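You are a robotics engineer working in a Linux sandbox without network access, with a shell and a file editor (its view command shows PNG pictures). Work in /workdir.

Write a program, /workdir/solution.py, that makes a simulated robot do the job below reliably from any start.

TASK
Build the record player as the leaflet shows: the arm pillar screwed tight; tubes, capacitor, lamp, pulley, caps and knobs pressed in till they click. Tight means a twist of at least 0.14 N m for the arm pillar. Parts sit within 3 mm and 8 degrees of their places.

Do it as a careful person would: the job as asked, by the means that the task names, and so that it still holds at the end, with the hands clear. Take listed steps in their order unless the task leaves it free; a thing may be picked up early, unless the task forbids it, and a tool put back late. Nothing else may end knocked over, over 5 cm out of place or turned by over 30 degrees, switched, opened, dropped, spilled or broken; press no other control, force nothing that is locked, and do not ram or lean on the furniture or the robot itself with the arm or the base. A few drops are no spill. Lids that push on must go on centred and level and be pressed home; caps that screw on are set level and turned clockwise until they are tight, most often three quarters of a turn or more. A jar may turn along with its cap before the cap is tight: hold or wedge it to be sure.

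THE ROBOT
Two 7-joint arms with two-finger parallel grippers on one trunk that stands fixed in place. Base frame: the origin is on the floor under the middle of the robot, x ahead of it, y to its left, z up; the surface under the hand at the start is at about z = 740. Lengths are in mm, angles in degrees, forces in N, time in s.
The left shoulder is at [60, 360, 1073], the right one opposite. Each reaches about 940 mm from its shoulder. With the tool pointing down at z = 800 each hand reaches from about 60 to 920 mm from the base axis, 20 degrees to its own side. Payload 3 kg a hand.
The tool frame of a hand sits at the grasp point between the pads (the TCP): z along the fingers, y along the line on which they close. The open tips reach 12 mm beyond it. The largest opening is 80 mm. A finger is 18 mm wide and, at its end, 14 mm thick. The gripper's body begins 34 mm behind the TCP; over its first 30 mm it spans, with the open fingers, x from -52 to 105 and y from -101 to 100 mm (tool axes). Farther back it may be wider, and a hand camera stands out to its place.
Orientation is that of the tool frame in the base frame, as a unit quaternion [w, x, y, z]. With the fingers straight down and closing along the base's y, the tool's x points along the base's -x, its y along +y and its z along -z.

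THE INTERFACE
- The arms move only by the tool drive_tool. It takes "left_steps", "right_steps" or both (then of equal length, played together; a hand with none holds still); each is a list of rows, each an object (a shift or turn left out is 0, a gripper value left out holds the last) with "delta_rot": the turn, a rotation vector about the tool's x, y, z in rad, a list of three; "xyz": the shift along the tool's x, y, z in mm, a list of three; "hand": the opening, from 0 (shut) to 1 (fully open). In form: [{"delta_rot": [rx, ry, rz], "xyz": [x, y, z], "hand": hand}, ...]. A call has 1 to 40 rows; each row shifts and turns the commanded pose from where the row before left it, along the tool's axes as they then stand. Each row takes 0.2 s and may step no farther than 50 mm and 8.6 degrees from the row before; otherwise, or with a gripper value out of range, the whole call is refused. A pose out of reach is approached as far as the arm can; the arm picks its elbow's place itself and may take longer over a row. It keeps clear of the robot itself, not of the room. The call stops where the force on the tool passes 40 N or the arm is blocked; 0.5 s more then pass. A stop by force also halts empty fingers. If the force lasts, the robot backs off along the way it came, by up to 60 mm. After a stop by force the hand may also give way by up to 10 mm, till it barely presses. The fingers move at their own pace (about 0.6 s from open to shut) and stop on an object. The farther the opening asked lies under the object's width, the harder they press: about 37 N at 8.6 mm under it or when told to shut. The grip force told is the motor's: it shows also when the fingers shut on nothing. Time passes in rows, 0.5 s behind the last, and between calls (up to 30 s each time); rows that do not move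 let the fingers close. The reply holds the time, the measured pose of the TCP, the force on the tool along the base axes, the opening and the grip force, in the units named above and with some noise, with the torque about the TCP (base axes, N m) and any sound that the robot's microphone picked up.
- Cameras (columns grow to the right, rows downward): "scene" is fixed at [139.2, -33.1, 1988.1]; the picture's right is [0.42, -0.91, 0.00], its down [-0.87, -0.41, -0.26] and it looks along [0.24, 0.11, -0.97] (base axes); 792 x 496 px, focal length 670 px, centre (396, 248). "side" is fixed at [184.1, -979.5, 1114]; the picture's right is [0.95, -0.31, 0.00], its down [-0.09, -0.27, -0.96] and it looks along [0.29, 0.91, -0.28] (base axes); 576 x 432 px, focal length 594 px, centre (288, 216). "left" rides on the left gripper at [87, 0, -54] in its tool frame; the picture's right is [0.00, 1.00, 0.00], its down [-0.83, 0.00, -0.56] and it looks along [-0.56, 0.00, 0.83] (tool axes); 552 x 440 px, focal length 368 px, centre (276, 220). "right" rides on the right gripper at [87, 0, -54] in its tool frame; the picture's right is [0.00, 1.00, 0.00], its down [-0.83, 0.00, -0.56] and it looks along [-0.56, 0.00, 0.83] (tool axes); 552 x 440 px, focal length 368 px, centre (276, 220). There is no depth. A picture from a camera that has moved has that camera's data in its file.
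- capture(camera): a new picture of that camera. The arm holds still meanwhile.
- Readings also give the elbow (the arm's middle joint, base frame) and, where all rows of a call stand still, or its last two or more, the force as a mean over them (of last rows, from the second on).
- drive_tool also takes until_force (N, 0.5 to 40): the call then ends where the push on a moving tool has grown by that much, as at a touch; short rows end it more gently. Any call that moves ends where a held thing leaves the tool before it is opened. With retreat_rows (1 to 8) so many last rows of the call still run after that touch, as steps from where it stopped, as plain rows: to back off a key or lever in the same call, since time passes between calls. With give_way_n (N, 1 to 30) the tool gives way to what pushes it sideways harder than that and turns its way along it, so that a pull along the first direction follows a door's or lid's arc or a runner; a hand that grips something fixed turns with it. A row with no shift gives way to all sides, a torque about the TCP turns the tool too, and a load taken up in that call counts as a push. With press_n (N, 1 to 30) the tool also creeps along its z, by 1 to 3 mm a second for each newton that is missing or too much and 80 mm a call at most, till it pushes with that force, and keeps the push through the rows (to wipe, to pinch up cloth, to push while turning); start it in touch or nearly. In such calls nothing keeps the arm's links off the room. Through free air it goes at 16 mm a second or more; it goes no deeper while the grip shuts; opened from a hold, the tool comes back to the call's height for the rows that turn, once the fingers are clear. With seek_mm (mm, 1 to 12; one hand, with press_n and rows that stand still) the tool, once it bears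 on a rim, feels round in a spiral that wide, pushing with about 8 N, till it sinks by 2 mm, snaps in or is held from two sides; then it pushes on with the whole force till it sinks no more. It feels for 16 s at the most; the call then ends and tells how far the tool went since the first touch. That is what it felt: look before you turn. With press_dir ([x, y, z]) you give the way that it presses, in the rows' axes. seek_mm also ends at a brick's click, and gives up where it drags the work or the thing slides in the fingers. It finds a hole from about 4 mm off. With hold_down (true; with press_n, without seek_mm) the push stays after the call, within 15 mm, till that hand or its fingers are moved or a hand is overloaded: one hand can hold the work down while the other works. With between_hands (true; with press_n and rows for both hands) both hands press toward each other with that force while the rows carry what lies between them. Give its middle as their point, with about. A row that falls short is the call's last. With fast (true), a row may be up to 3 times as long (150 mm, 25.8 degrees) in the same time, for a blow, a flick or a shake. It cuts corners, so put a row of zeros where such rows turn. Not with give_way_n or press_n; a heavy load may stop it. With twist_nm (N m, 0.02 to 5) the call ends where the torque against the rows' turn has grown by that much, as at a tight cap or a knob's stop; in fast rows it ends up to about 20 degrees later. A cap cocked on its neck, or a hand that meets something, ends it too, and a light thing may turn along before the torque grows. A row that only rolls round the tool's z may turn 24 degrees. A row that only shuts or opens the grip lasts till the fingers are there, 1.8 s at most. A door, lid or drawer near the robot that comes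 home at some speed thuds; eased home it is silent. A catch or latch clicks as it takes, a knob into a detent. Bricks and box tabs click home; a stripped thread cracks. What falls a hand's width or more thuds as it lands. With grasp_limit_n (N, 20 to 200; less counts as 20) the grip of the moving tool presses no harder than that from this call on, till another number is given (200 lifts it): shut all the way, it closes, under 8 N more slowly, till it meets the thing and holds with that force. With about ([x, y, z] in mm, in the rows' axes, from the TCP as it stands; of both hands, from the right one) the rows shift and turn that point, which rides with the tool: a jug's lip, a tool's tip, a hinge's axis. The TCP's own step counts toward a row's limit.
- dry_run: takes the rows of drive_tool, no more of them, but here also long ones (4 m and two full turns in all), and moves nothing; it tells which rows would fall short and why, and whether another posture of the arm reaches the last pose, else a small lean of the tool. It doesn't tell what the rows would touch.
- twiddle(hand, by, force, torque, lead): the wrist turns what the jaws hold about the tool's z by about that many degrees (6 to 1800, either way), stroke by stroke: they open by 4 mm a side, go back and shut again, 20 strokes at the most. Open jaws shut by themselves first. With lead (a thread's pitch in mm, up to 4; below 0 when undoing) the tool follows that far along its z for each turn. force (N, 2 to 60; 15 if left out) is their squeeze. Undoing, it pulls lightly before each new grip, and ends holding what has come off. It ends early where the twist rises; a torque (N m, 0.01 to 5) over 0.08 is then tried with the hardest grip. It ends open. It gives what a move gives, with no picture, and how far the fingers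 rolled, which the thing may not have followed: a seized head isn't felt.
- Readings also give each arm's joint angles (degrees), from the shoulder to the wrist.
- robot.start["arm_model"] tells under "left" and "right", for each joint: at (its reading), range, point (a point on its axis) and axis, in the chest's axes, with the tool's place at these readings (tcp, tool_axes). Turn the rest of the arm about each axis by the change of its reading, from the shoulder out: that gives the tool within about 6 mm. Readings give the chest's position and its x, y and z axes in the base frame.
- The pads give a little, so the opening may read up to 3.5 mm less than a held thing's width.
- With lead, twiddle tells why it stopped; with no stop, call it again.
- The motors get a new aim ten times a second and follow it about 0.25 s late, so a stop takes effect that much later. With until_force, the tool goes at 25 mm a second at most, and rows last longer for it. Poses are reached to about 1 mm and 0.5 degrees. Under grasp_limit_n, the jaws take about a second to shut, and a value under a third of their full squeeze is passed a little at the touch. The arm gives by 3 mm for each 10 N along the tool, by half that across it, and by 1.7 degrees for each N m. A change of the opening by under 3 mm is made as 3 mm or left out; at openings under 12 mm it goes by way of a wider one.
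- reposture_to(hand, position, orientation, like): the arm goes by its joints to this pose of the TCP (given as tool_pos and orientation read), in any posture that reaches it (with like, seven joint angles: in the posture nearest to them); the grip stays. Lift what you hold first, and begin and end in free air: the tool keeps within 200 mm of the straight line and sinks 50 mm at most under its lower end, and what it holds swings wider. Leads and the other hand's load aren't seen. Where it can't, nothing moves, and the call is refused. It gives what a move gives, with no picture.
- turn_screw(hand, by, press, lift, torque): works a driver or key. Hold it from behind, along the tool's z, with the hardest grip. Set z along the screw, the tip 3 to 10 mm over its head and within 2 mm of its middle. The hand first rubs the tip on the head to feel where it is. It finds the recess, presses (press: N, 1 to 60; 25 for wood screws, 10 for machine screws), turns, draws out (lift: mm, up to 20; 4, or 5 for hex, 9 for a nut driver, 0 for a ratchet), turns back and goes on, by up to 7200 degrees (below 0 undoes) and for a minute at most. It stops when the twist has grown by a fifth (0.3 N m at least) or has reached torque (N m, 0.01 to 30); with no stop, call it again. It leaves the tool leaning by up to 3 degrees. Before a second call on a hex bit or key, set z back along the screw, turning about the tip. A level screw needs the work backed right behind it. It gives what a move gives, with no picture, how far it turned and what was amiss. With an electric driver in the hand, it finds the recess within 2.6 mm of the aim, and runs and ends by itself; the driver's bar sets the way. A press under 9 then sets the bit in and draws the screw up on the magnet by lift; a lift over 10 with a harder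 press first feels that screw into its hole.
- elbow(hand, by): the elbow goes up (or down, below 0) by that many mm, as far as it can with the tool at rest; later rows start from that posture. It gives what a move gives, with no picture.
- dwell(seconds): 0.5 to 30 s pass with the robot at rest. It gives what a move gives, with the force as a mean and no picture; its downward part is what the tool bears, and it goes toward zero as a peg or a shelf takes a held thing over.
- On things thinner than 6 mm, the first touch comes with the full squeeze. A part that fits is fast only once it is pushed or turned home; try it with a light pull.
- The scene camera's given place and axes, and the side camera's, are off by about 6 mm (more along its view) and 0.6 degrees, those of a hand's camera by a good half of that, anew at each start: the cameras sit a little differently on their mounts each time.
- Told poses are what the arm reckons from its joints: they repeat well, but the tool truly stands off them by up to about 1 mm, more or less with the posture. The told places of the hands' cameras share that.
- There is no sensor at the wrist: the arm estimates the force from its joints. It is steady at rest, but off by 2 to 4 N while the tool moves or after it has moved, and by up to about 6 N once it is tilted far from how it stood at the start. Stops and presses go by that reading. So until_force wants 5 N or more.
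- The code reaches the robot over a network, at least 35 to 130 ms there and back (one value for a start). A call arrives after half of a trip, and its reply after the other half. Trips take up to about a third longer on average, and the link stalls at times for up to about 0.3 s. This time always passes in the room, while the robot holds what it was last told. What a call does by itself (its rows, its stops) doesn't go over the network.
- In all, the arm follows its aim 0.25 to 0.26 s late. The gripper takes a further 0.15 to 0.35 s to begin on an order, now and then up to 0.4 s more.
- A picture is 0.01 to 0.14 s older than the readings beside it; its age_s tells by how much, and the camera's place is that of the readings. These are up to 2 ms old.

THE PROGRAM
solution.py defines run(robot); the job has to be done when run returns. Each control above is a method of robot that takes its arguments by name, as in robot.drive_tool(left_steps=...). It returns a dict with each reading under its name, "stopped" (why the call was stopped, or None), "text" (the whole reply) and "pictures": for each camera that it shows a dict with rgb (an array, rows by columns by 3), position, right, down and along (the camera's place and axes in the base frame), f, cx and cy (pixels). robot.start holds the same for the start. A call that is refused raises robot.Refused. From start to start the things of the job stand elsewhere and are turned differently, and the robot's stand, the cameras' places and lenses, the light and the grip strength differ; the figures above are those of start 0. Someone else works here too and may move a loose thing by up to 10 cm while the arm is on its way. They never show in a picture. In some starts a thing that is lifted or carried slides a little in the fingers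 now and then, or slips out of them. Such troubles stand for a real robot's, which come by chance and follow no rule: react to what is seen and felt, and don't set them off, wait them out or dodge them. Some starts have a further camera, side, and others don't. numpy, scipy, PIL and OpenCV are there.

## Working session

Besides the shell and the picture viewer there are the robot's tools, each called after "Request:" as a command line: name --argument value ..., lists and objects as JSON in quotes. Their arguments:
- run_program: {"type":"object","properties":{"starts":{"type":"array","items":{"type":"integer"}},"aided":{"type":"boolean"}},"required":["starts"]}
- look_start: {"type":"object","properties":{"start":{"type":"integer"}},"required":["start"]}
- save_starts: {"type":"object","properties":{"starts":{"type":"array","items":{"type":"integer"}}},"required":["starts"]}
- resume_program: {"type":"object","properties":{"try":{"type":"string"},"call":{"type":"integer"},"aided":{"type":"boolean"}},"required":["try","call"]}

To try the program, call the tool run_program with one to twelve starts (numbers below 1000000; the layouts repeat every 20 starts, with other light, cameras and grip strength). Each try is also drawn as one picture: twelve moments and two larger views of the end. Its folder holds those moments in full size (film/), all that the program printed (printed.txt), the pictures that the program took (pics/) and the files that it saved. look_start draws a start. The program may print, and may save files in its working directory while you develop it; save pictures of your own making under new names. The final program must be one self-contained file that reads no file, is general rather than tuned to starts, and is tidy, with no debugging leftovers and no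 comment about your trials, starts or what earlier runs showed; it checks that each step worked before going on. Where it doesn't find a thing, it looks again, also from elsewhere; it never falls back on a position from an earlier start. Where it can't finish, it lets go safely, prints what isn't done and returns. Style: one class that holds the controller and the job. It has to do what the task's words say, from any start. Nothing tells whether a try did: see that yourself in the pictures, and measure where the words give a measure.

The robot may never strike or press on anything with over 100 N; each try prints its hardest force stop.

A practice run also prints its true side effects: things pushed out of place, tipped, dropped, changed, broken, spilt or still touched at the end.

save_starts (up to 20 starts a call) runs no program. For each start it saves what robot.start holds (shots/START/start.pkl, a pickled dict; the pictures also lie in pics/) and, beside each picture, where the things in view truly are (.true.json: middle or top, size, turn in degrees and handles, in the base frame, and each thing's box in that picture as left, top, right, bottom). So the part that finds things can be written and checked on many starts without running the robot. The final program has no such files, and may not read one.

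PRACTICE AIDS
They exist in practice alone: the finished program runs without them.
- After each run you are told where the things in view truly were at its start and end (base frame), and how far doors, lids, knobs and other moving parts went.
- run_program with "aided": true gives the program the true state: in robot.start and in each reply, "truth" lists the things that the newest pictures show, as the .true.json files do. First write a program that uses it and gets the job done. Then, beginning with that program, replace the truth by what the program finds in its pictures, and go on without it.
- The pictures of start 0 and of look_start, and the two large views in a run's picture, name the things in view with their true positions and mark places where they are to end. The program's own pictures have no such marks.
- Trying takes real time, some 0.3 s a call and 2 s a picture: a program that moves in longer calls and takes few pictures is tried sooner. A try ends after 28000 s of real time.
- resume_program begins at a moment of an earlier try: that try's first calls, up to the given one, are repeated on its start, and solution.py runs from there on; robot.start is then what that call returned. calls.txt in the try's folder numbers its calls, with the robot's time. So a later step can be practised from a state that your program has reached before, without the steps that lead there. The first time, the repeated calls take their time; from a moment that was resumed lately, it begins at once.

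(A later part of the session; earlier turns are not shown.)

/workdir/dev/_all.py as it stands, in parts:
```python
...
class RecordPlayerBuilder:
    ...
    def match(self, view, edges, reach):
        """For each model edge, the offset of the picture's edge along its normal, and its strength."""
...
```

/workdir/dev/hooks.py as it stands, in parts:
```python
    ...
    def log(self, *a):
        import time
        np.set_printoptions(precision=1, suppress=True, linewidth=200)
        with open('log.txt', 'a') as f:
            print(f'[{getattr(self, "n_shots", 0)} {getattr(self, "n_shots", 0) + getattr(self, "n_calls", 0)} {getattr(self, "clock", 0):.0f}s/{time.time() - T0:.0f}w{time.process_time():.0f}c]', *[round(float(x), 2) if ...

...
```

Request:
run_program --starts '[221,224,226,229,231,234]' --aided true

```text
start 221: the program ran to its end; ended at 3199 s after 1879 calls; force stops 0; side effects: none; picture: runs/027_start221/film.png
truly, at the start (base frame, mm): idler wheel middle [541.0, 312.0, 745.0], turned -7.0 degrees; platter bearing middle [399.0, 441.0, 750.0], turned -12.0 degrees; platter middle [696.0, 293.0, 760.0], turned 163.0 degrees; output transformer middle [463.0, -424.0, 760.0], turned 7.0 degrees; arm rest middle [680.0, -381.0, 762.0], turned -18.0 degrees; tone arm middle [591.0, -262.0, 753.0], turned -88.0 degrees; counterweight middle [518.0, -345.0, 747.0], turned 106.0 degrees; motor pulley middle [534.0, 175.0, 749.0], turned -142.0 degrees; spindle cap middle [510.0, 452.0, 748.0], turned -146.0 degrees; amplifier tube middle [399.0, 206.0, 755.0], turned -144.0 degrees; amplifier tube middle [391.0, -41.0, 755.0], turned 101.0 degrees; capacitor middle [673.0, -554.0, 756.0], turned 68.0 degrees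; pilot lamp middle [504.0, -545.0, 749.0], turned 152.0 degrees; arm pillar middle [399.0, -116.0, 753.0], turned -9.0 degrees; pivot cap middle [433.0, -476.0, 748.0], turned 7.0 degrees; control knob middle [763.0, -328.0, 749.0], turned -60.0 degrees
truly, at the end (base frame, mm): idler wheel middle [551.0, -43.0, 811.0], turned -94.0 degrees; platter bearing middle [551.0, 18.0, 812.0], turned -71.0 degrees; platter middle [551.0, 18.0, 827.0], turned 91.0 degrees; output transformer middle [668.0, -78.0, 822.0], turned -90.0 degrees; arm rest middle [525.0, -173.0, 824.0], turned 90.0 degrees; tone arm middle [578.0, -173.0, 851.0], turned -89.0 degrees; counterweight middle [677.0, -172.0, 854.0], turned -178.0 degrees; spindle cap middle [551.0, 18.0, 855.0], turned 154.0 degrees; amplifier tube middle [671.0, 40.0, 839.0], turned 71.0 degrees; amplifier tube middle [671.0, 90.0, 839.0], turned 146.0 degrees; capacitor middle [672.0, -12.0, 831.0], turned -51.0 degrees; pilot lamp middle [611.0, -110.0, 814.0], turned -170.0 degrees; arm pillar middle [637.0, -172.0, 832.0], turned -26.0 degrees; pivot cap middle [637.0, -172.0, 859.0], turned 39.0 degrees; control knob middle [519.0, -110.0, 811.0], turned 43.0 degrees; control knob middle [475.0, -110.0, 811.0], turned -24.0 degrees
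pulley: dropped the pulley
idler wheel: dropped the idler wheel
platter: dropped the platter
spindle cap: dropped the spindle cap
capacitor: dropped the capacitor
tube: dropped the tube
tube: dropped the tube
lamp: dropped the lamp
lamp: the lamp isn't on its seat
speed knob: dropped the speed knob
control knob: dropped the control knob
arm pillar: dropped the arm pillar
counterweight: dropped the counterweight
pivot cap: dropped the pivot cap
All 18 parts are fitted; the arm pillar was tightened to 0.25 N m.

start 224: the program crashed; ended at 3394 s after 1767 calls; force stops 0; side effects: none; picture: runs/027_start224/film.png
truly, at the start (base frame, mm): idler wheel middle [458.0, 342.0, 745.0], turned -131.0 degrees; platter bearing middle [469.0, 499.0, 750.0], turned -161.0 degrees; platter middle [812.0, 427.0, 760.0], turned -149.0 degrees; output transformer middle [689.0, -426.0, 760.0], turned -71.0 degrees; arm rest middle [449.0, 7.0, 762.0], turned 21.0 degrees; tone arm middle [568.0, -272.0, 753.0], turned -90.0 degrees; counterweight middle [474.0, -187.0, 747.0], turned -50.0 degrees; motor pulley middle [449.0, 403.0, 749.0], turned -87.0 degrees; spindle cap middle [646.0, 385.0, 748.0], turned 47.0 degrees; amplifier tube middle [453.0, 183.0, 755.0], turned 37.0 degrees; amplifier tube middle [626.0, 278.0, 755.0], turned -153.0 degrees; capacitor middle [599.0, -482.0, 756.0], turned 149.0 degrees; pilot lamp middle [480.0, -353.0, 749.0], turned 117.0 degrees; arm pillar middle [677.0, -353.0, 753.0], turned -131.0 degrees; pivot cap middle [847.0, -237.0, 748.0], turned 35.0 degrees; control knob middle [792.0, -278.0, 749.0], turned 36.0 degrees
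truly, at the end (base frame, mm): idler wheel middle [599.0, 58.0, 811.0], turned -148.0 degrees; platter bearing middle [600.0, 118.0, 812.0], turned -158.0 degrees; platter middle [601.0, 118.0, 827.0], turned 73.0 degrees; output transformer middle [715.0, 21.0, 822.0], turned -90.0 degrees; arm rest middle [565.0, -67.0, 834.0], turned 87.0 degrees; tone arm middle [568.0, -280.0, 753.0], turned -99.0 degrees; counterweight middle [474.0, -187.0, 747.0], turned -50.0 degrees; motor pulley middle [621.0, 78.0, 811.0], turned 87.0 degrees; spindle cap middle [600.0, 118.0, 855.0], turned -175.0 degrees; amplifier tube middle [721.0, 189.0, 839.0], turned 170.0 degrees; amplifier tube middle [720.0, 139.0, 839.0], turned -8.0 degrees; capacitor middle [720.0, 83.0, 831.0], turned -94.0 degrees; pilot lamp middle [659.0, -11.0, 814.0], turned -122.0 degrees; arm pillar middle [685.0, -73.0, 832.0], turned 140.0 degrees; pivot cap middle [847.0, -237.0, 748.0], turned 35.0 degrees; control knob middle [523.0, -9.0, 811.0], turned 121.0 degrees
bearing: the bearing isn't where it was
bearing: dropped the bearing
pulley: dropped the pulley
idler wheel: dropped the idler wheel
platter: dropped the platter
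spindle cap: dropped the spindle cap
tube: dropped the tube
transformer: dropped the transformer
speed knob: dropped the speed knob
control knob: dropped the control knob
control knob: dropped the control knob
arm pillar: there is no way to take the arm pillar
arm pillar: there is no way to take the arm pillar
arm pillar: dropped the arm pillar
arm rest: dropped the arm rest
arm rest: the arm rest isn't where it was
time cap

start 226: the program crashed; ended at 3038 s after 1568 calls; force stops 1, the hardest at 40 N; side effects: none; picture: runs/027_start226/film.png
truly, at the start (base frame, mm): idler wheel middle [432.0, 309.0, 745.0], turned 166.0 degrees; platter bearing middle [321.0, 301.0, 750.0], turned -179.0 degrees; platter middle [589.0, 502.0, 760.0], turned 83.0 degrees; output transformer middle [529.0, -371.0, 760.0], turned 81.0 degrees; arm rest middle [725.0, -159.0, 762.0], turned -70.0 degrees; tone arm middle [435.0, -206.0, 753.0], turned -92.0 degrees; counterweight middle [522.0, -436.0, 747.0], turned 158.0 degrees; motor pulley middle [559.0, 297.0, 749.0], turned 11.0 degrees; spindle cap middle [561.0, 356.0, 748.0], turned 52.0 degrees; amplifier tube middle [418.0, 515.0, 755.0], turned 136.0 degrees; amplifier tube middle [337.0, 160.0, 755.0], turned 176.0 degrees; capacitor middle [698.0, -255.0, 756.0], turned -165.0 degrees; pilot lamp middle [363.0, -346.0, 749.0], turned 89.0 degrees; arm pillar middle [778.0, -224.0, 753.0], turned 60.0 degrees; pivot cap middle [365.0, -78.0, 748.0], turned -114.0 degrees; control knob middle [362.0, 13.0, 749.0], turned -151.0 degrees
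truly, at the end (base frame, mm): platter bearing middle [500.0, 118.0, 812.0], turned 22.0 degrees; platter middle [500.0, 118.0, 827.0], turned 42.0 degrees; output transformer middle [616.0, 22.0, 822.0], turned -90.0 degrees; arm rest middle [725.0, -159.0, 762.0], turned -70.0 degrees; tone arm middle [435.0, -205.0, 753.0], turned -93.0 degrees; counterweight middle [522.0, -436.0, 747.0], turned 158.0 degrees; spindle cap middle [500.0, 118.0, 855.0], turned 18.0 degrees; amplifier tube middle [620.0, 191.0, 839.0], turned -65.0 degrees; amplifier tube middle [620.0, 141.0, 839.0], turned 81.0 degrees; capacitor middle [620.0, 85.0, 831.0], turned -60.0 degrees; pilot lamp middle [561.0, -10.0, 814.0], turned -72.0 degrees; arm pillar middle [778.0, -224.0, 753.0], turned 60.0 degrees; pivot cap middle [365.0, -78.0, 748.0], turned -114.0 degrees; control knob middle [362.0, 13.0, 749.0], turned -151.0 degrees; control knob middle [429.0, -24.0, 811.0], turned 7.0 degrees; speed knob middle [515.0, -10.0, 811.0], turned -77.0 degrees
bearing: dropped the bearing
idler wheel: dropped the idler wheel
spindle cap: dropped the spindle cap
tube: dropped the tube
tube: the hand met something on its way
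tube: dropped the tube
lamp: dropped the lamp
transformer: dropped the transformer
speed knob: dropped the speed knob
speed knob: the speed knob isn't where it was
control knob: dropped the control knob
time cap

start 229: the program crashed; ended at 2412 s after 1459 calls; force stops 0; side effects: none; picture: runs/027_start229/film.png
truly, at the start (base frame, mm): idler wheel middle [564.0, 187.0, 745.0], turned -140.0 degrees; platter bearing middle [586.0, 317.0, 750.0], turned 22.0 degrees; platter middle [801.0, 296.0, 760.0], turned -172.0 degrees; output transformer middle [727.0, -379.0, 760.0], turned 138.0 degrees; arm rest middle [460.0, -351.0, 762.0], turned 139.0 degrees; tone arm middle [782.0, -293.0, 753.0], turned -91.0 degrees; counterweight middle [629.0, -271.0, 747.0], turned 155.0 degrees; motor pulley middle [576.0, 398.0, 749.0], turned -173.0 degrees; spindle cap middle [485.0, 271.0, 748.0], turned -44.0 degrees; amplifier tube middle [491.0, 104.0, 755.0], turned 139.0 degrees; amplifier tube middle [652.0, 408.0, 755.0], turned -125.0 degrees; capacitor middle [803.0, -428.0, 756.0], turned -86.0 degrees; pilot lamp middle [623.0, -362.0, 749.0], turned -15.0 degrees; arm pillar middle [864.0, -492.0, 753.0], turned 141.0 degrees; pivot cap middle [500.0, -174.0, 748.0], turned -125.0 degrees; control knob middle [527.0, -299.0, 749.0], turned 61.0 degrees
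truly, at the end (base frame, mm): idler wheel middle [651.0, -42.0, 811.0], turned 129.0 degrees; platter bearing middle [651.0, 18.0, 812.0], turned 102.0 degrees; platter middle [651.0, 18.0, 827.0], turned 178.0 degrees; output transformer middle [767.0, -78.0, 822.0], turned 90.0 degrees; arm rest middle [460.0, -351.0, 762.0], turned 139.0 degrees; tone arm middle [781.0, -297.0, 753.0], turned -88.0 degrees; counterweight middle [629.0, -271.0, 747.0], turned 155.0 degrees; motor pulley middle [672.0, -22.0, 811.0], turned 97.0 degrees; spindle cap middle [651.0, 18.0, 855.0], turned -90.0 degrees; amplifier tube middle [771.0, 90.0, 839.0], turned -106.0 degrees; amplifier tube middle [771.0, 40.0, 839.0], turned 84.0 degrees; capacitor middle [771.0, -14.0, 830.0], turned -48.0 degrees; pilot lamp middle [711.0, -110.0, 814.0], turned -130.0 degrees; arm pillar middle [929.0, -470.0, 753.0], turned 112.0 degrees; pivot cap middle [500.0, -174.0, 748.0], turned -125.0 degrees; control knob middle [575.0, -110.0, 811.0], turned 82.0 degrees
idler wheel: dropped the idler wheel
spindle cap: dropped the spindle cap
capacitor: dropped the capacitor
tube: dropped the tube
tube: dropped the tube
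tube: the fingers met something beside the tube
transformer: dropped the transformer
speed knob: dropped the speed knob
arm pillar: dropped the arm pillar
arm pillar: there is no way to take the arm pillar
time cap

start 231: the program ran to its end; ended at 3480 s after 2082 calls; force stops 0; side effects: none; picture: runs/027_start231/film.png
truly, at the start (base frame, mm): idler wheel middle [472.0, 417.0, 745.0], turned 94.0 degrees; platter bearing middle [531.0, 434.0, 750.0], turned -114.0 degrees; platter middle [675.0, 390.0, 760.0], turned -88.0 degrees; output transformer middle [540.0, -109.0, 760.0], turned -176.0 degrees; arm rest middle [482.0, -410.0, 762.0], turned -127.0 degrees; tone arm middle [844.0, -228.0, 753.0], turned 162.0 degrees; counterweight middle [506.0, 39.0, 747.0], turned -64.0 degrees; motor pulley middle [474.0, 292.0, 749.0], turned 156.0 degrees; spindle cap middle [505.0, 349.0, 748.0], turned -64.0 degrees; amplifier tube middle [674.0, 574.0, 755.0], turned -149.0 degrees; amplifier tube middle [553.0, 562.0, 755.0], turned -86.0 degrees; capacitor middle [594.0, -287.0, 756.0], turned -71.0 degrees; pilot lamp middle [663.0, -312.0, 749.0], turned 145.0 degrees; arm pillar middle [660.0, -131.0, 753.0], turned 11.0 degrees; pivot cap middle [524.0, -221.0, 748.0], turned 87.0 degrees; control knob middle [518.0, 112.0, 749.0], turned 107.0 degrees
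truly, at the end (base frame, mm): idler wheel middle [651.0, 108.0, 811.0], turned -85.0 degrees; platter bearing middle [651.0, 168.0, 812.0], turned 97.0 degrees; platter middle [651.0, 168.0, 827.0], turned -29.0 degrees; output transformer middle [767.0, 71.0, 822.0], turned -90.0 degrees; arm rest middle [625.0, -22.0, 824.0], turned -90.0 degrees; tone arm middle [678.0, -21.0, 851.0], turned -91.0 degrees; counterweight middle [777.0, -22.0, 854.0], turned -85.0 degrees; motor pulley middle [672.0, 128.0, 811.0], turned 144.0 degrees; spindle cap middle [651.0, 168.0, 855.0], turned -91.0 degrees; amplifier tube middle [771.0, 240.0, 839.0], turned 26.0 degrees; amplifier tube middle [771.0, 190.0, 839.0], turned 80.0 degrees; capacitor middle [772.0, 136.0, 830.0], turned 45.0 degrees; pilot lamp middle [711.0, 40.0, 814.0], turned -45.0 degrees; arm pillar middle [737.0, -22.0, 832.0], turned 107.0 degrees; pivot cap middle [737.0, -22.0, 859.0], turned 135.0 degrees; control knob middle [575.0, 40.0, 811.0], turned -13.0 degrees
pulley: dropped the pulley
idler wheel: dropped the idler wheel
platter: dropped the platter
spindle cap: dropped the spindle cap
capacitor: dropped the capacitor
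capacitor: the capacitor stands on the rim of its seat
tube: dropped the tube
lamp: dropped the lamp
transformer: dropped the transformer
transformer: the transformer slipped out of the fingers
speed knob: dropped the speed knob
arm pillar: dropped the arm pillar
tone arm: the tone arm slipped out of the fingers
tone arm: the tone arm slipped out of the fingers
All 18 parts are fitted; the arm pillar was tightened to 0.25 N m.

start 234: the program ran to its end; ended at 3454 s after 2047 calls; force stops 1, the hardest at 40 N; side effects: none; picture: runs/027_start234/film.png
truly, at the start (base frame, mm): idler wheel middle [555.0, 347.0, 745.0], turned 37.0 degrees; platter bearing middle [758.0, 342.0, 750.0], turned 48.0 degrees; platter middle [728.0, 198.0, 760.0], turned -94.0 degrees; output transformer middle [759.0, -353.0, 760.0], turned 68.0 degrees; arm rest middle [731.0, -610.0, 762.0], turned 156.0 degrees; tone arm middle [838.0, -440.0, 753.0], turned 6.0 degrees; counterweight middle [699.0, -329.0, 747.0], turned 40.0 degrees; motor pulley middle [518.0, 62.0, 749.0], turned -42.0 degrees; spindle cap middle [572.0, 192.0, 748.0], turned -93.0 degrees; amplifier tube middle [508.0, 143.0, 755.0], turned -65.0 degrees; amplifier tube middle [675.0, 372.0, 755.0], turned -4.0 degrees; capacitor middle [510.0, -222.0, 756.0], turned 103.0 degrees; pilot lamp middle [466.0, -408.0, 749.0], turned 46.0 degrees; arm pillar middle [556.0, -316.0, 753.0], turned -80.0 degrees; pivot cap middle [640.0, -380.0, 748.0], turned -129.0 degrees; control knob middle [544.0, -427.0, 749.0], turned -146.0 degrees
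truly, at the end (base frame, mm): idler wheel middle [651.0, -92.0, 811.0], turned -72.0 degrees; platter bearing middle [651.0, -32.0, 812.0], turned -147.0 degrees; platter middle [651.0, -32.0, 827.0], turned -115.0 degrees; output transformer middle [767.0, -128.0, 822.0], turned -90.0 degrees; arm rest middle [625.0, -222.0, 824.0], turned -90.0 degrees; tone arm middle [678.0, -222.0, 851.0], turned -90.0 degrees; counterweight middle [777.0, -222.0, 854.0], turned 57.0 degrees; motor pulley middle [672.0, -72.0, 811.0], turned 30.0 degrees; spindle cap middle [651.0, -32.0, 855.0], turned -113.0 degrees; amplifier tube middle [771.0, 40.0, 839.0], turned 43.0 degrees; amplifier tube middle [771.0, -10.0, 839.0], turned 75.0 degrees; capacitor middle [771.0, -64.0, 830.0], turned -123.0 degrees; pilot lamp middle [711.0, -160.0, 814.0], turned -105.0 degrees; arm pillar middle [737.0, -222.0, 832.0], turned -169.0 degrees; pivot cap middle [737.0, -222.0, 859.0], turned -176.0 degrees; control knob middle [619.0, -160.0, 811.0], turned -168.0 degrees
bearing: dropped the bearing
bearing: the bearing slipped out of the fingers
pulley: dropped the pulley
capacitor: dropped the capacitor
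tube: the tube slipped out of the fingers
lamp: dropped the lamp
transformer: dropped the transformer
speed knob: dropped the speed knob
control knob: dropped the control knob
control knob: dropped the control knob
arm pillar: dropped the arm pillar
counterweight: dropped the counterweight
pivot cap: dropped the pivot cap
All 18 parts are fitted; the arm pillar was tightened to 0.25 N m.
```

```bash
cd /workdir; cat /tmp/plan.txt | cut -c1-330; python - <<'E'
import re
for s in (224,226,229):
    L=open(f'/workdir/runs/027_start{s}/log.txt').read().splitlines(); prev=0; print(s,L[-1][:60])
    for i,l in enumerate(L):
        m=re.match(r'\[(\d+) \d+ \d+s/(\d+)w(\d+)c\]',l)
        if m:
            c=int(m[3])
            if c-prev>70: print('   ',i+1,c-prev,l[:150])
            prev=c
E
```

```text
4 114 s: RELAY tube l 90 c15.9 h18 e7 w30 g8/8; RELAY tube l -90 c18.5 h12 e-5 w30 g6/8
5 309 s: tube l 60 c7.7 h41 e7 w27 g8/8; RELAY lamp l 39 c25.5 h12 e-6 w23 g8/8; RELAY tone arm r -5 c15.0 h21 e0 w6 g8/8
6 285 s: arm pillar r -75 c8.4 h32 e-7 w27 g8/8; RELAY tone arm l 10 c15.9 h22 e0 w6 g8/8
7 284 s: RELAY tone arm l 0 c16.5 h21 e0 w6 g8/8
8 310 s: capacitor r 70 c7.7 h50 e7 w32 g6/8; RELAY tube r 90 c16.0 h36 e2 w27 g6/8; RELAY arm pillar r -16 c21.1 h30 e-6 w60 g6/8; RELAY tone arm r 0 c14.8 h21 e0 w6 g8/8
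9 219 s: capacitor r 65 c6.1 h50 e5 w32 g8/8; RELAY lamp r -65 c21.3 h12 e-7 w18 g8/8
15 181 s: RELAY tone arm r 20 c16.9 h23 e0 w6 g8/8
16 146 s: RELAY tube r 95 c21.2 h35 e-7 w44 g6/8; RELAY lamp l 58 c25.8 h12 e-8 w23 g8/8
17 141 s: RELAY lamp r -90 c24.2 h9 e-7 w18 g3/8; arm pillar r 80 c7.7 h20 e5 w27 g8/8; RELAY tone arm r 5 c14.2 h21 e0 w6 g8/8
18 245 s: arm pillar r -70 c7.8 h30 e-8 w27 g8/8; RELAY tone arm r 30 c17.9 h23 e0 w6 g8/8
19 245 s: RELAY tube l -80 c12.8 h17 e0 w30 g8/8; RELAY tube l -85 c15.1 h13 e0 w30 g8/8
10 24 s: RELAY arm pillar r -85 c14.1 h5 e-2 w27 g8/8
224 [237 1766 3394s/5477w1749c] CAP
    42 118 [46 188 288s/747w218c] PLAN bearing left 24.83 pitch -90.0 [-7.  0.  0.] 21.8 [8. 8.] relay
    328 108 [150 1115 1974s/3180w872c] found transformer [686.3 -42.2 801.9] [0. 0. 1.] 0.48 [ 61.6 -91.5  19.8] False 
    330 85 [152 1122 2011s/3390w957c] found transformer [686.4 -42.  801.9] [0. 0. 1.] 0.45 [ 61.6 -91.4  19.8] False 
    421 116 [194 1439 2590s/4231w1242c] PLAN control knob right 20.06 pitch -125.0 [-5.  0. -3.] 23.1 [8. 8.] relay
    510 81 [228 1731 3228s/5151w1548c] found arm rest [566.3 -61.2 813.6] [-0.  -0.2  1. ] 0.41 [ -58.1 -113.3   33.4] False propped
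226 [244 1568 3038s/5545w2030c] CAP
    41 131 [48 194 295s/773w240c] PLAN bearing left 11.28 pitch -40.0 [-8.5  0.  17. ] 21.8 [8. 8.] seat
    46 120 [51 215 361s/1055w365c] PLAN bearing left 11.0 pitch -40.0 [-8.5  0.  17. ] 21.8 [8. 8.] seat
    214 80 [106 719 1266s/2534w702c] PLAN nudge left 33.62 pitch 30.0 [-66.5   6.   17.9] 0.0 [8. 8. 8. 8.] relay
    222 73 [112 759 1385s/2881w859c] PLAN nudge left 39.53 pitch -10.15 [ 50.7 -23.5  36.8] 0.0 [3. 8.] relay
    240 75 [124 841 1610s/3433w1133c] PLAN nudge left 32.74 pitch -25.0 [-66.5   4.8  17.7] 0.0 [8. 8. 8.] relay
    338 106 [199 1303 2459s/4609w1537c] found transformer [596.5 -30.2 821.9] [ 0.1 -1.   0. ] 0.34 [ 74.  -98.6  19.9] False 
    340 90 [201 1309 2495s/4743w1627c] stock 2 missing ['transformer']
    341 103 [203 1317 2534s/4872w1730c] found transformer [596.5 -30.5 821.9] [ 0.1 -1.   0. ] 0.4 [ 73.8 -98.9  19.9] False 
    411 113 [244 1567 3006s/5533w2030c] PLAN control knob right 2.99 pitch 10.0 [ 0.  0. 17.] 23.1 [8. 8.] seat
229 [180 1459 2412s/6369w3305c] CAP
    303 71 [138 1073 1694s/2241w419c] found transformer [ 733.2 -277.7  756.9] [ 0.1  1.  -0. ] 0.44 [  60.  -207.7  -45.3] False 
    307 81 [140 1079 1730s/2426w513c] found transformer [ 733.8 -278.   756.9] [ 0.1  1.  -0. ] 0.38 [  60.2 -208.   -45.3] False 
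    309 131 [140 1079 1730s/2674w644c] PLAN transformer right 19.9 pitch -90.0 [-0. -5. 16.] 39.8 [8. 8.] relay
    417 1346 [174 1417 2262s/4955w2048c] PLAN nudge right 45.81 pitch -30.38 [-14.5 -39.4  34.3] 0.0 [8. 8. 8. 8.] relay
    425 1235 [180 1458 2381s/6358w3305c] TROUBLE arm pillar there is no way to take the arm pillar 
```

```bash
cd /workdir; ls; ls src dev; wc -l src/*.py; ls runs | tail -30
```

```text
dev
pics
runs
shots
solution.py
src
start0
view
dev:
_all.py
base.py
build.py
carrytest.py
colours.py
crops.py
deckfit.py
e1.py
e2.py
e3.py
e4.py
e5.py
e6.py
e7.py
e8.py
e9.py
edit.py
falltest.py
fast.py
final_025.py
findtest.py
geo.py
hand.py
hooks.py
inhand.py
inspecttest.py
kin.py
leantest.py
montage.py
noway.py
partcrops.py
partfit.py
plantest.py
rechecktest.py
rect.py
shapefit.py
show.py
slides.py
slidetest.py
src_v1
src_v2
src_v3
state.py
t.py
t10.py
t2.py
truths.pkl
vis.py
why.py
x_drop.py

src:
00_head.py
10_models.py
12_robot.py
20_vision.py
30_find.py
40_arms.py
45_look.py
50_plan.py
60_handle.py
70_job.py
99_run.py
    92 src/00_head.py
   125 src/10_models.py
    77 src/12_robot.py
   206 src/20_vision.py
   373 src/30_find.py
   351 src/40_arms.py
   138 src/45_look.py
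   282 src/50_plan.py
   297 src/60_handle.py
   166 src/70_job.py
     4 src/99_run.py
  2111 total
022_start3
022_start5
022_start6
022_start7
022_start8
022_start9
024_start10
024_start13
024_start16
024_start17
024_start18
024_start19
025_start101
025_start104
025_start111
025_start112
025_start114
025_start115
026_start200
026_start202
026_start203
026_start205
026_start207
026_start208
027_start221
027_start224
027_start226
027_start229
027_start231
027_start234
```

```bash
cd /workdir; cat src/00_head.py src/10_models.py src/12_robot.py
```

```text
"""Builds the record player of the leaflet with two arms and their hand cameras.

Every thing is modelled by a few rods and boxes. The same models serve to find the things in
pictures (by fitting their edges) and to choose grasps and paths that touch nothing else.
Lengths are in mm; angles are in degrees unless they are joint angles or rotation vectors.
"""
import math
from collections import Counter
from contextlib import suppress
from copy import copy
from functools import cache
from itertools import product
from types import SimpleNamespace as Record

import cv2
import numpy as np
from scipy import ndimage
from scipy.optimize import least_squares
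from scipy.spatial.transform import Rotation

UP = np.array([0.0, 0.0, 1.0])
TOOL_DOWN = np.diag([-1.0, 1.0, -1.0])

# Colours as they look from above in neutral light.
WHITE = (225, 225, 225)
GREY = (105, 105, 100)
BEIGE = (186, 181, 158)
CREAM = (191, 184, 155)
PAPER = (190, 180, 165)
WINE = (135, 55, 55)
SOCKET = (62, 46, 44)
FOIL = (190, 190, 190)
STEEL = (150, 152, 148)
CHROME = (140, 141, 136)
SILVER = (175, 177, 178)
GLASS = (106, 110, 106)
BLACK = (42, 42, 41)
COAL = (54, 54, 54)
SLATE = (66, 67, 69)
MAT = (53, 60, 63)
BRASS = (152, 122, 48)
COPPER = (135, 88, 52)
COIL = (138, 103, 52)
BROWN = (98, 71, 56)
RED = (152, 57, 56)
BLUE = (66, 92, 145)
GREEN = (66, 128, 78)


def rod(z0, z1, radius, colour, top_radius=None, hole=0.0, at=(0.0, 0.0)):
    """An upright cylinder or cone, possibly bored."""
    top_radius = radius if top_radius is None else top_radius
    at, widest = np.array(at, float), max(radius, top_radius)
    return Record(round=True, z0=z0, z1=z1, r0=radius, r1=top_radius, hole=hole, at=at,
                  low=np.r_[at - widest, z0], high=np.r_[at + widest, z1], colour=np.log(colour))


def cap(radius, height, bevel, bore, colour):
    """A cylinder with a bevelled top; a bore from below shows as a black core."""
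    body = [rod(0, height - bevel, radius, colour), rod(height - bevel, height, radius, colour, radius - 0.75 * bevel)]
    return body + [rod(-0.05, height / 2, bore, BLACK)] * bool(bore)


def box(xs, ys, zs, colour):
    low, high = np.array([xs, ys, zs], float).T
    return Record(round=False, low=low, high=high, colour=np.log(colour))


def fence(at, inner, wall, height, colour):
    """Four walls round a rectangular seat of the given inner half sizes."""
    (x, y), (a, b) = at, inner
    return [box((x - a - wall, x + a + wall), sorted((y + s * b, y + s * (b + wall))), (0, height), colour)
            for s in (-1, 1)] + \
           [box(sorted((x + s * a, x + s * (a + wall))), (y - b, y + b), (0, height), colour) for s in (-1, 1)]


def turn(axis, degrees):
    return Rotation.from_euler(axis, degrees, degrees=True).as_matrix()


def spin(vector):
    return Rotation.from_rotvec(vector).as_matrix()


def rotvec(matrix):
    return Rotation.from_matrix(matrix).as_rotvec()


def unit(vector):
    return vector / np.maximum(np.linalg.norm(vector, axis=-1, keepdims=True), 1e-9)


DECK_HALF = (121.0, 166.0)
DECK_HEIGHT = 62.0
PIN = (150, 148, 140)


def pin(at, radius, height, foot=0.0):
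    """A steel pin with a tapered tip."""
    return [rod(foot, height - 4, radius, PIN, at=at), rod(height - 4, height, radius, PIN, 0.6 * radius, at=at)]


# The chassis, about the middle of its top: x to its back, y to its left.
DECK = [
    box((-121, 121), (-166, 166), (-0.3, 0), BEIGE), box((-121, 121), (-166, 166), (-DECK_HEIGHT, -0.3), WINE),
    rod(0, 8, 15.3, SOCKET, hole=10, at=(96.5, 140.4)), rod(0, 8, 15.3, SOCKET, hole=10, at=(96.5, 90.3)),
    rod(0, 7, 17.8, SOCKET, hole=12.6, at=(96.5, 36.1)), rod(0, 6, 11.8, SOCKET, hole=6.8, at=(36.2, -60.1)),
    *fence((92.2, -28), (17.9, 21), 2.4, 6.4, PIN), *fence((-50, -122.1), (7.9, 7.9), 3.2, 10, SOCKET),
    *pin((-23.9, 68), 4, 57.5), *pin((-3.05, 28.3), 2.5, 15), rod(0, 3.6, 7, PIN, at=(-23.9, 7.5)),
    *pin((-23.9, 7.5), 2.9, 20.3, 3.6), *pin((-10, -60.1), 3, 14.5), *pin((-56, -60.1), 3, 14.5),
    *pin((-100.1, -60.1), 3, 14.5), rod(0, 14.3, 3.4, PIN, at=(62.6, -121.9))]

# The leaflet's board, about the middle of its lower edge, with z up along it.
LEAFLET_HALF = 211.0
LEAFLET_LEAN = 31.0
LEAFLET = [box((0, 2), (-LEAFLET_HALF, LEAFLET_HALF), (0, 305), PAPER)]

# What lies beyond the table's edges, about the chassis: nothing is sought there, and the arms keep out of it.
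SURROUNDINGS = [box((480, 1500), (-1500, 1500), (-800, 1200), GREY), box((-1000, -239), (-1500, 1500), (-800, 1 - DECK_HEIGHT), GREY),
                *[box((-1000, 1500), sorted((740 * side, 1500 * side)), (-800, 1200), GREY) for side in (-1, 1)]]

# Costs by which grasps are chosen: of one that only does for shifting a part, and of laying a part down on the way.
SHAKY, RELAY = 6.0, 5.0


def grip(width, z0, z1, at=(0.0, 0.0), yaws=(0,), cost=0.0):
    """An upright stretch of a part that the pads can hold, and the headings from which they can."""
    return [Record(width=width, z0=z0, z1=z1, at=np.r_[at, 0.0], yaw=yaw, cost=cost) for yaw in yaws]


def kind(shape, keys, grips=None, lies=None, symmetry=0):
    """A kind of part, about the middle of its underside as it is to stand.

    keys: colour, place and radius of its most telling patches. lies: tilt and height of the origin
    if it comes lying on its side. symmetry: how many ways round it looks alike (0: it is round).
    """
    grips = grips or grip(2 * shape[0].r0, shape[0].z0, shape[0].z1)
    return Record(shape=shape, keys=keys, grips=grips, lies=lies, symmetry=symmetry)


KINDS = {
    "platter": kind([rod(0, 19, 87.5, STEEL), rod(19, 19.2, 85.5, MAT), rod(19, 39.7, 19, STEEL, hole=4.5),
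                     *[rod(19.2, 19.3, 30.2 + 9.6 * k, STEEL, hole=27.8 + 9.6 * k) for k in range(6)]],
                    [(STEEL, (0, 0, 35), 18)], grip(38, 20, 39)),
    "tone arm": kind([box((-6, 6), (-132, -10), (1.7, 11), CREAM), rod(0, 11.1, 12, CREAM, hole=3.7),
                      box((-6, 6), (10, 50), (1.8, 7), CREAM), *pin((0, 40), 3, 26.2, 7),
                      box((-10, 10), (-167.3, -132), (0, 13.6), CREAM), box((-5, 5), (-163, -139.5), (13.6, 14.3), BRASS)],
                     [(BRASS, (0, -151, 14), 6)],
                     grip(12, 1.7, 11, (0, -65), (90, 270)) + grip(12, 1.7, 11, (0, -30), (90, 270), 1.0)
                     + grip(6, 8, 22, (0, 40), range(0, 360, 20), SHAKY), symmetry=1),
    "transformer": kind([box((-19.9, 19.9), (-16.9, 16.9), (0, 4), STEEL), box((-19.9, 19.9), (-7.9, 7.9), (4, 39.5), SLATE),
                         box((-10.1, 10.1), (-16.5, 16.5), (6, 32.1), COIL)], [(SLATE, (0, 0, 30), 14)],
                        grip(39.8, 6, 39, yaws=[90]) + grip(34, 8, 30, cost=0.5), symmetry=2),
    "capacitor": kind([rod(0, 3, 10, COAL, 11.7), rod(3, 10, 11.7, COAL), rod(10, 55.2, 15.8, BLUE), rod(55.2, 57.2, 13.4, FOIL)],
                      [(BLUE, (0, 0, 33), 17)], grip(31.6, 12, 54), (90, 16.0)),
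    "idler wheel": kind([rod(0, 10, 20.6, BLACK, hole=14.1), rod(0, 10.1, 14.1, STEEL, hole=3.5)], [(STEEL, (0, 0, 10), 12)]),
    "tube": kind([rod(0, 9.8, 8.9, GREY), rod(9.8, 25.6, 15.2, COAL), rod(25.6, 61, 13.1, GLASS), rod(61, 73, 13.1, GLASS, 6)],
                 [(COAL, (0, 0, 18), 11), (GLASS, (0, 0, 50), 14)], grip(26.6, 26, 59) + grip(30.4, 10, 25.5), (94, 17.3)),
    "arm pillar": kind([*cap(13.4, 35.9, 1.8, 0, CHROME), rod(35.9, 36, 12.05, SILVER), *pin((0, 0), 2.85, 60, 36)],
                       [(STEEL, (0, 0, 18), 13)], lies=(90, 13.3)),
    "spindle cap": kind(cap(15.9, 15.9, 1.7, 4.6, RED), [(RED, (0, 0, 10), 15)]),
    "speed knob": kind(cap(13.5, 17.8, 2.3, 3.6, BROWN), [(BROWN, (0, 0, 12), 13)]),
    "control knob": kind(cap(11.55, 18.5, 2.4, 3.6, CREAM), [(CREAM, (0, 0, 15), 11)]),
    "bearing": kind([rod(0, 20.9, 10.9, COPPER, hole=4.8)], [(COPPER, (0, 0, 14), 11)]),
    "pivot cap": kind(cap(10.65, 17, 1.5, 3.5, BRASS), [(BRASS, (0, 0, 11), 11)]),
    "pulley": kind(cap(7.9, 17.8, 1.3, 3.1, BRASS), [(BRASS, (0, 0, 11), 8)]),
    "lamp": kind([rod(0, 2.5, 4.6, STEEL, 6.1), rod(2.5, 6.6, 6.1, STEEL), rod(6.6, 15.3, 9, STEEL),
                  rod(15.3, 20.7, 7.8, GREEN, 6.8), rod(20.7, 23.2, 6.8, GREEN, 3.7)],
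                 [(GREEN, (0, 0, 19), 5)], grip(18, 6.6, 15.3), (90, 9.0)),
    "arm rest": kind([box((-6.75, 6.75), (-6.75, 6.75), (0, 31.8), COAL), box((-13, 13), (-7, 7), (31.8, 35), COAL),
                      box((9, 13), (-7, 7), (35, 43.8), COAL), box((-13, -9), (-7, 7), (35, 43.8), COAL)],
                     [(COAL, (0, 0, 28), 11)], grip(14, 12, 35) + grip(26, 32, 43.5, yaws=[90], cost=0.5), symmetry=2),
    "counterweight": kind([rod(0, 14.3, 12, SLATE, hole=3.5)], [(COAL, (0, 0, 9), 11)]),
}


# Parts that look much the same from either end: caps are bored at one end only, rings right through.
CAPS = ("spindle cap", "speed knob", "control knob", "pivot cap", "pulley")
RINGS = ("bearing", "idler wheel", "counterweight")


def step(name, place, entry, yaw=0.0, clicks=False, screws=False, on="chassis", short=0.0, slack=1.8):
    """Where a part ends on the thing that carries it, and the height at which it first meets its pin or socket.

    short: how far above its place the fingers have to let it go, for want of room or of a firm base.
    slack: how far above its place it may be seen and still count as down.
    """
    return Record(name=name, place=np.array(place, float), lead=entry - place[2], yaw=yaw,
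                  clicks=clicks, screws=screws, on=on, short=short, slack=slack)


# The leaflet's steps, in their order.
STEPS = [
    step("bearing", (-23.9, 68, 0), 57.5), step("pulley", (-3.05, 28.3, 0), 15, clicks=True),
    step("idler wheel", (-23.9, 7.5, 3.6), 20.3),
    step("platter", (-23.9, 68, 5), 57.5),
    step("spindle cap", (-23.9, 68, 45), 57.5, clicks=True),
    step("capacitor", (96.5, 36.1, 0), 7, clicks=True), step("tube", (96.5, 90.3, 0), 8, clicks=True),
    step("tube", (96.5, 140.4, 0), 8, clicks=True),
    step("lamp", (36.2, -60.1, 0), 6, clicks=True, short=3.5), step("transformer", (92.2, -28, 0), 6.4, 90),
    step("speed knob", (-10, -60.1, 0), 14.5, clicks=True), step("control knob", (-56, -60.1, 0), 14.5, clicks=True),
    step("control knob", (-100.1, -60.1, 0), 14.5, clicks=True),
    step("arm pillar", (62.6, -121.9, 0), 14.3, screws=True, slack=2.5), step("arm rest", (-50, -122.1, 0), 10, 90),
    step("tone arm", (62.6, -121.9, 36), 60, -90, slack=2.5),
    step("counterweight", (0, 40, 8.5), 26, on="tone arm", short=1.0), step("pivot cap", (62.6, -121.9, 48.3), 60, clicks=True)]

# The pitch of the pillar's thread, and the twist (N m) to which it is tightened: safely above the 0.14 asked for.
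THREAD, TWIST = 1.25, 0.25

# How well pictures agree with a part: enough to try no other place or pose, to need no closer look,
# to reach for it, and to think that it may be there at all.
CERTAIN, CLEAR, DOUBTFUL, FAINT = 0.62, 0.5, 0.32, 0.25

# The share of a part's edges that have to show where its seat is, for it to count as being there.
THERE = 0.47


def mirrored(opening, pieces):
    """Boxes on both fingers; their y counts outward from the pad's face."""
    return [box(xs, sorted(side * (opening / 2 + y) for y in ys), zs, colour) for xs, ys, zs, colour in pieces for side in (-1, 1)]


# A finger as the hand's camera sees it (pad, plate and slanting stem), and the room that it takes.
STEM = [((-9, 9), (8.2, 18), (-11, -6.8), WHITE), ((-9.5, 9.5), (10, 22), (-17, -11), WHITE),
        ((-10.5, 10.5), (12, 26), (-36, -17), WHITE)]
FINGER_SEEN = [((-7.5, 9.1), (-0.4, 9.3), (-6.5, 9.05), BLACK), ((-7, 9), (9.3, 14.4), (-6.8, 9.05), WHITE)] + STEM
TIP = 12.0


def fingertip(inward=0.0, around=0.0):
    """The room that a fingertip takes, with some more toward the other finger and round its edges."""
    return [((-9 - around, 9 + around), (-inward, 14.5), (-6.8 - around, TIP + around), BLACK)]


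# The gripper's body, the box on its back, the camera with its stalk, and the wrist.
HAND = [box((-17.5, 17.5), (-103, 103), (-60, -34), STEEL), box((-31, 31), (-103, 103), (-104, -60), STEEL),
        box((-52, -28), (-17, 17), (-82, -46.5), STEEL), box((84, 95), (-14, 14), (-56, -50), BLACK),
        box((74, 100), (-14, 14), (-62, -56), BLACK), box((74, 107), (-14, 14), (-81, -63), BLACK),
        box((30, 76), (-10, 10), (-95, -66), BLACK),
        rod(-175, -104, 46, STEEL), box((-25, 25), (40, 93), (-155, -113), STEEL)]

# Balls round the arm: the joint whose point they hang on, whose axis they lie along, how far, and their radii.
ARM_BALLS = [(6, 6, 90, 52), (6, 6, 125, 52), (4, 5, 0, 62), (4, 5, 55, 58), (4, 5, -55, 58),
             (4, 4, 90, 85), (4, 4, 180, 80), (4, 4, 270, 72), (3, 3, 0, 100)]

# How far the robot keeps a wrist from the upright through the other shoulder.
SHOULDER_ROOM = 245.0

NEAT_POSTURE = np.radians([0, 20, 0, 110, 0, 55, 0])

# How high the hand waits above a grasp for its first and second look, and the room beside each pad.
HOVER, NEAR = 85.0, 30.0
GAP = 3.0

# The cost of passing anything with less than a margin beside and a height above it: margin, height, cost.
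FINGER_ROOM = [(1, 0.7, np.inf), (2, 0.7, 2.5), (3, 1.2, 0.8), (5, 0.7, 0.6), (8, 0.7, 0.3)]
HAND_ROOM = [(2, 2.0, np.inf), (3, 3.0, 1.5), (5, 5.0, 1.0), (8, 8.0, 0.6), (12, 12.0, 0.3)]

# Steps of a row (mm) for carrying a part, for going where something might stand, and for meeting what does.
CARRYING, CAUTIOUS, GENTLE = 12.0, 2.4, 1.0

# How far a carried part and its hand keep from everything.
LEEWAY = 16.0

# How far the arm gives (mm for each N) along the tool's axes.
GIVE = np.array([0.15, 0.15, 0.3])

# How many moves and recoveries a step may take before it is given up; a time when nothing could even be tried counts for more.
TRIES = 32


class RecordPlayerBuilder:
    """The controller and the job. A move that doesn't go as planned raises RuntimeError."""

    def __init__(self, robot):
        self.robot, self.heard = robot, ""
        self.troubles = (RuntimeError, ValueError, robot.Refused)
        self.arms = [self.read_arm("left", 1), self.read_arm("right", -1)]
        self.absorb(robot.start)
        for arm in self.arms:
            arm.camera = self.read_camera(arm)
            arm.rest = self.postures(arm, np.array([[330.0, 500.0 * arm.sign, 1260.0]]), turn("y", 10)[None] @ TOOL_DOWN)[0][0]
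        self.columns = [Record(shape=[rod(-400, 90, 100, STEEL)], p=arm.points[0], R=np.eye(3)) for arm in self.arms]
        self.table = 740.0
        self.deck = self.leaflet = None
        self.surroundings, self.loose, self.built, self.ghosts = [], [], [], []
        self.attempt = self.mishap = None
        self.failures, self.doubts = [], []
        self.hand_skin = self.skin(HAND, 6.0)

    def things(self, but=None):
        known = [self.deck, self.leaflet] + self.loose + self.built
        return [thing for thing in known if thing is not None and thing is not but]
```

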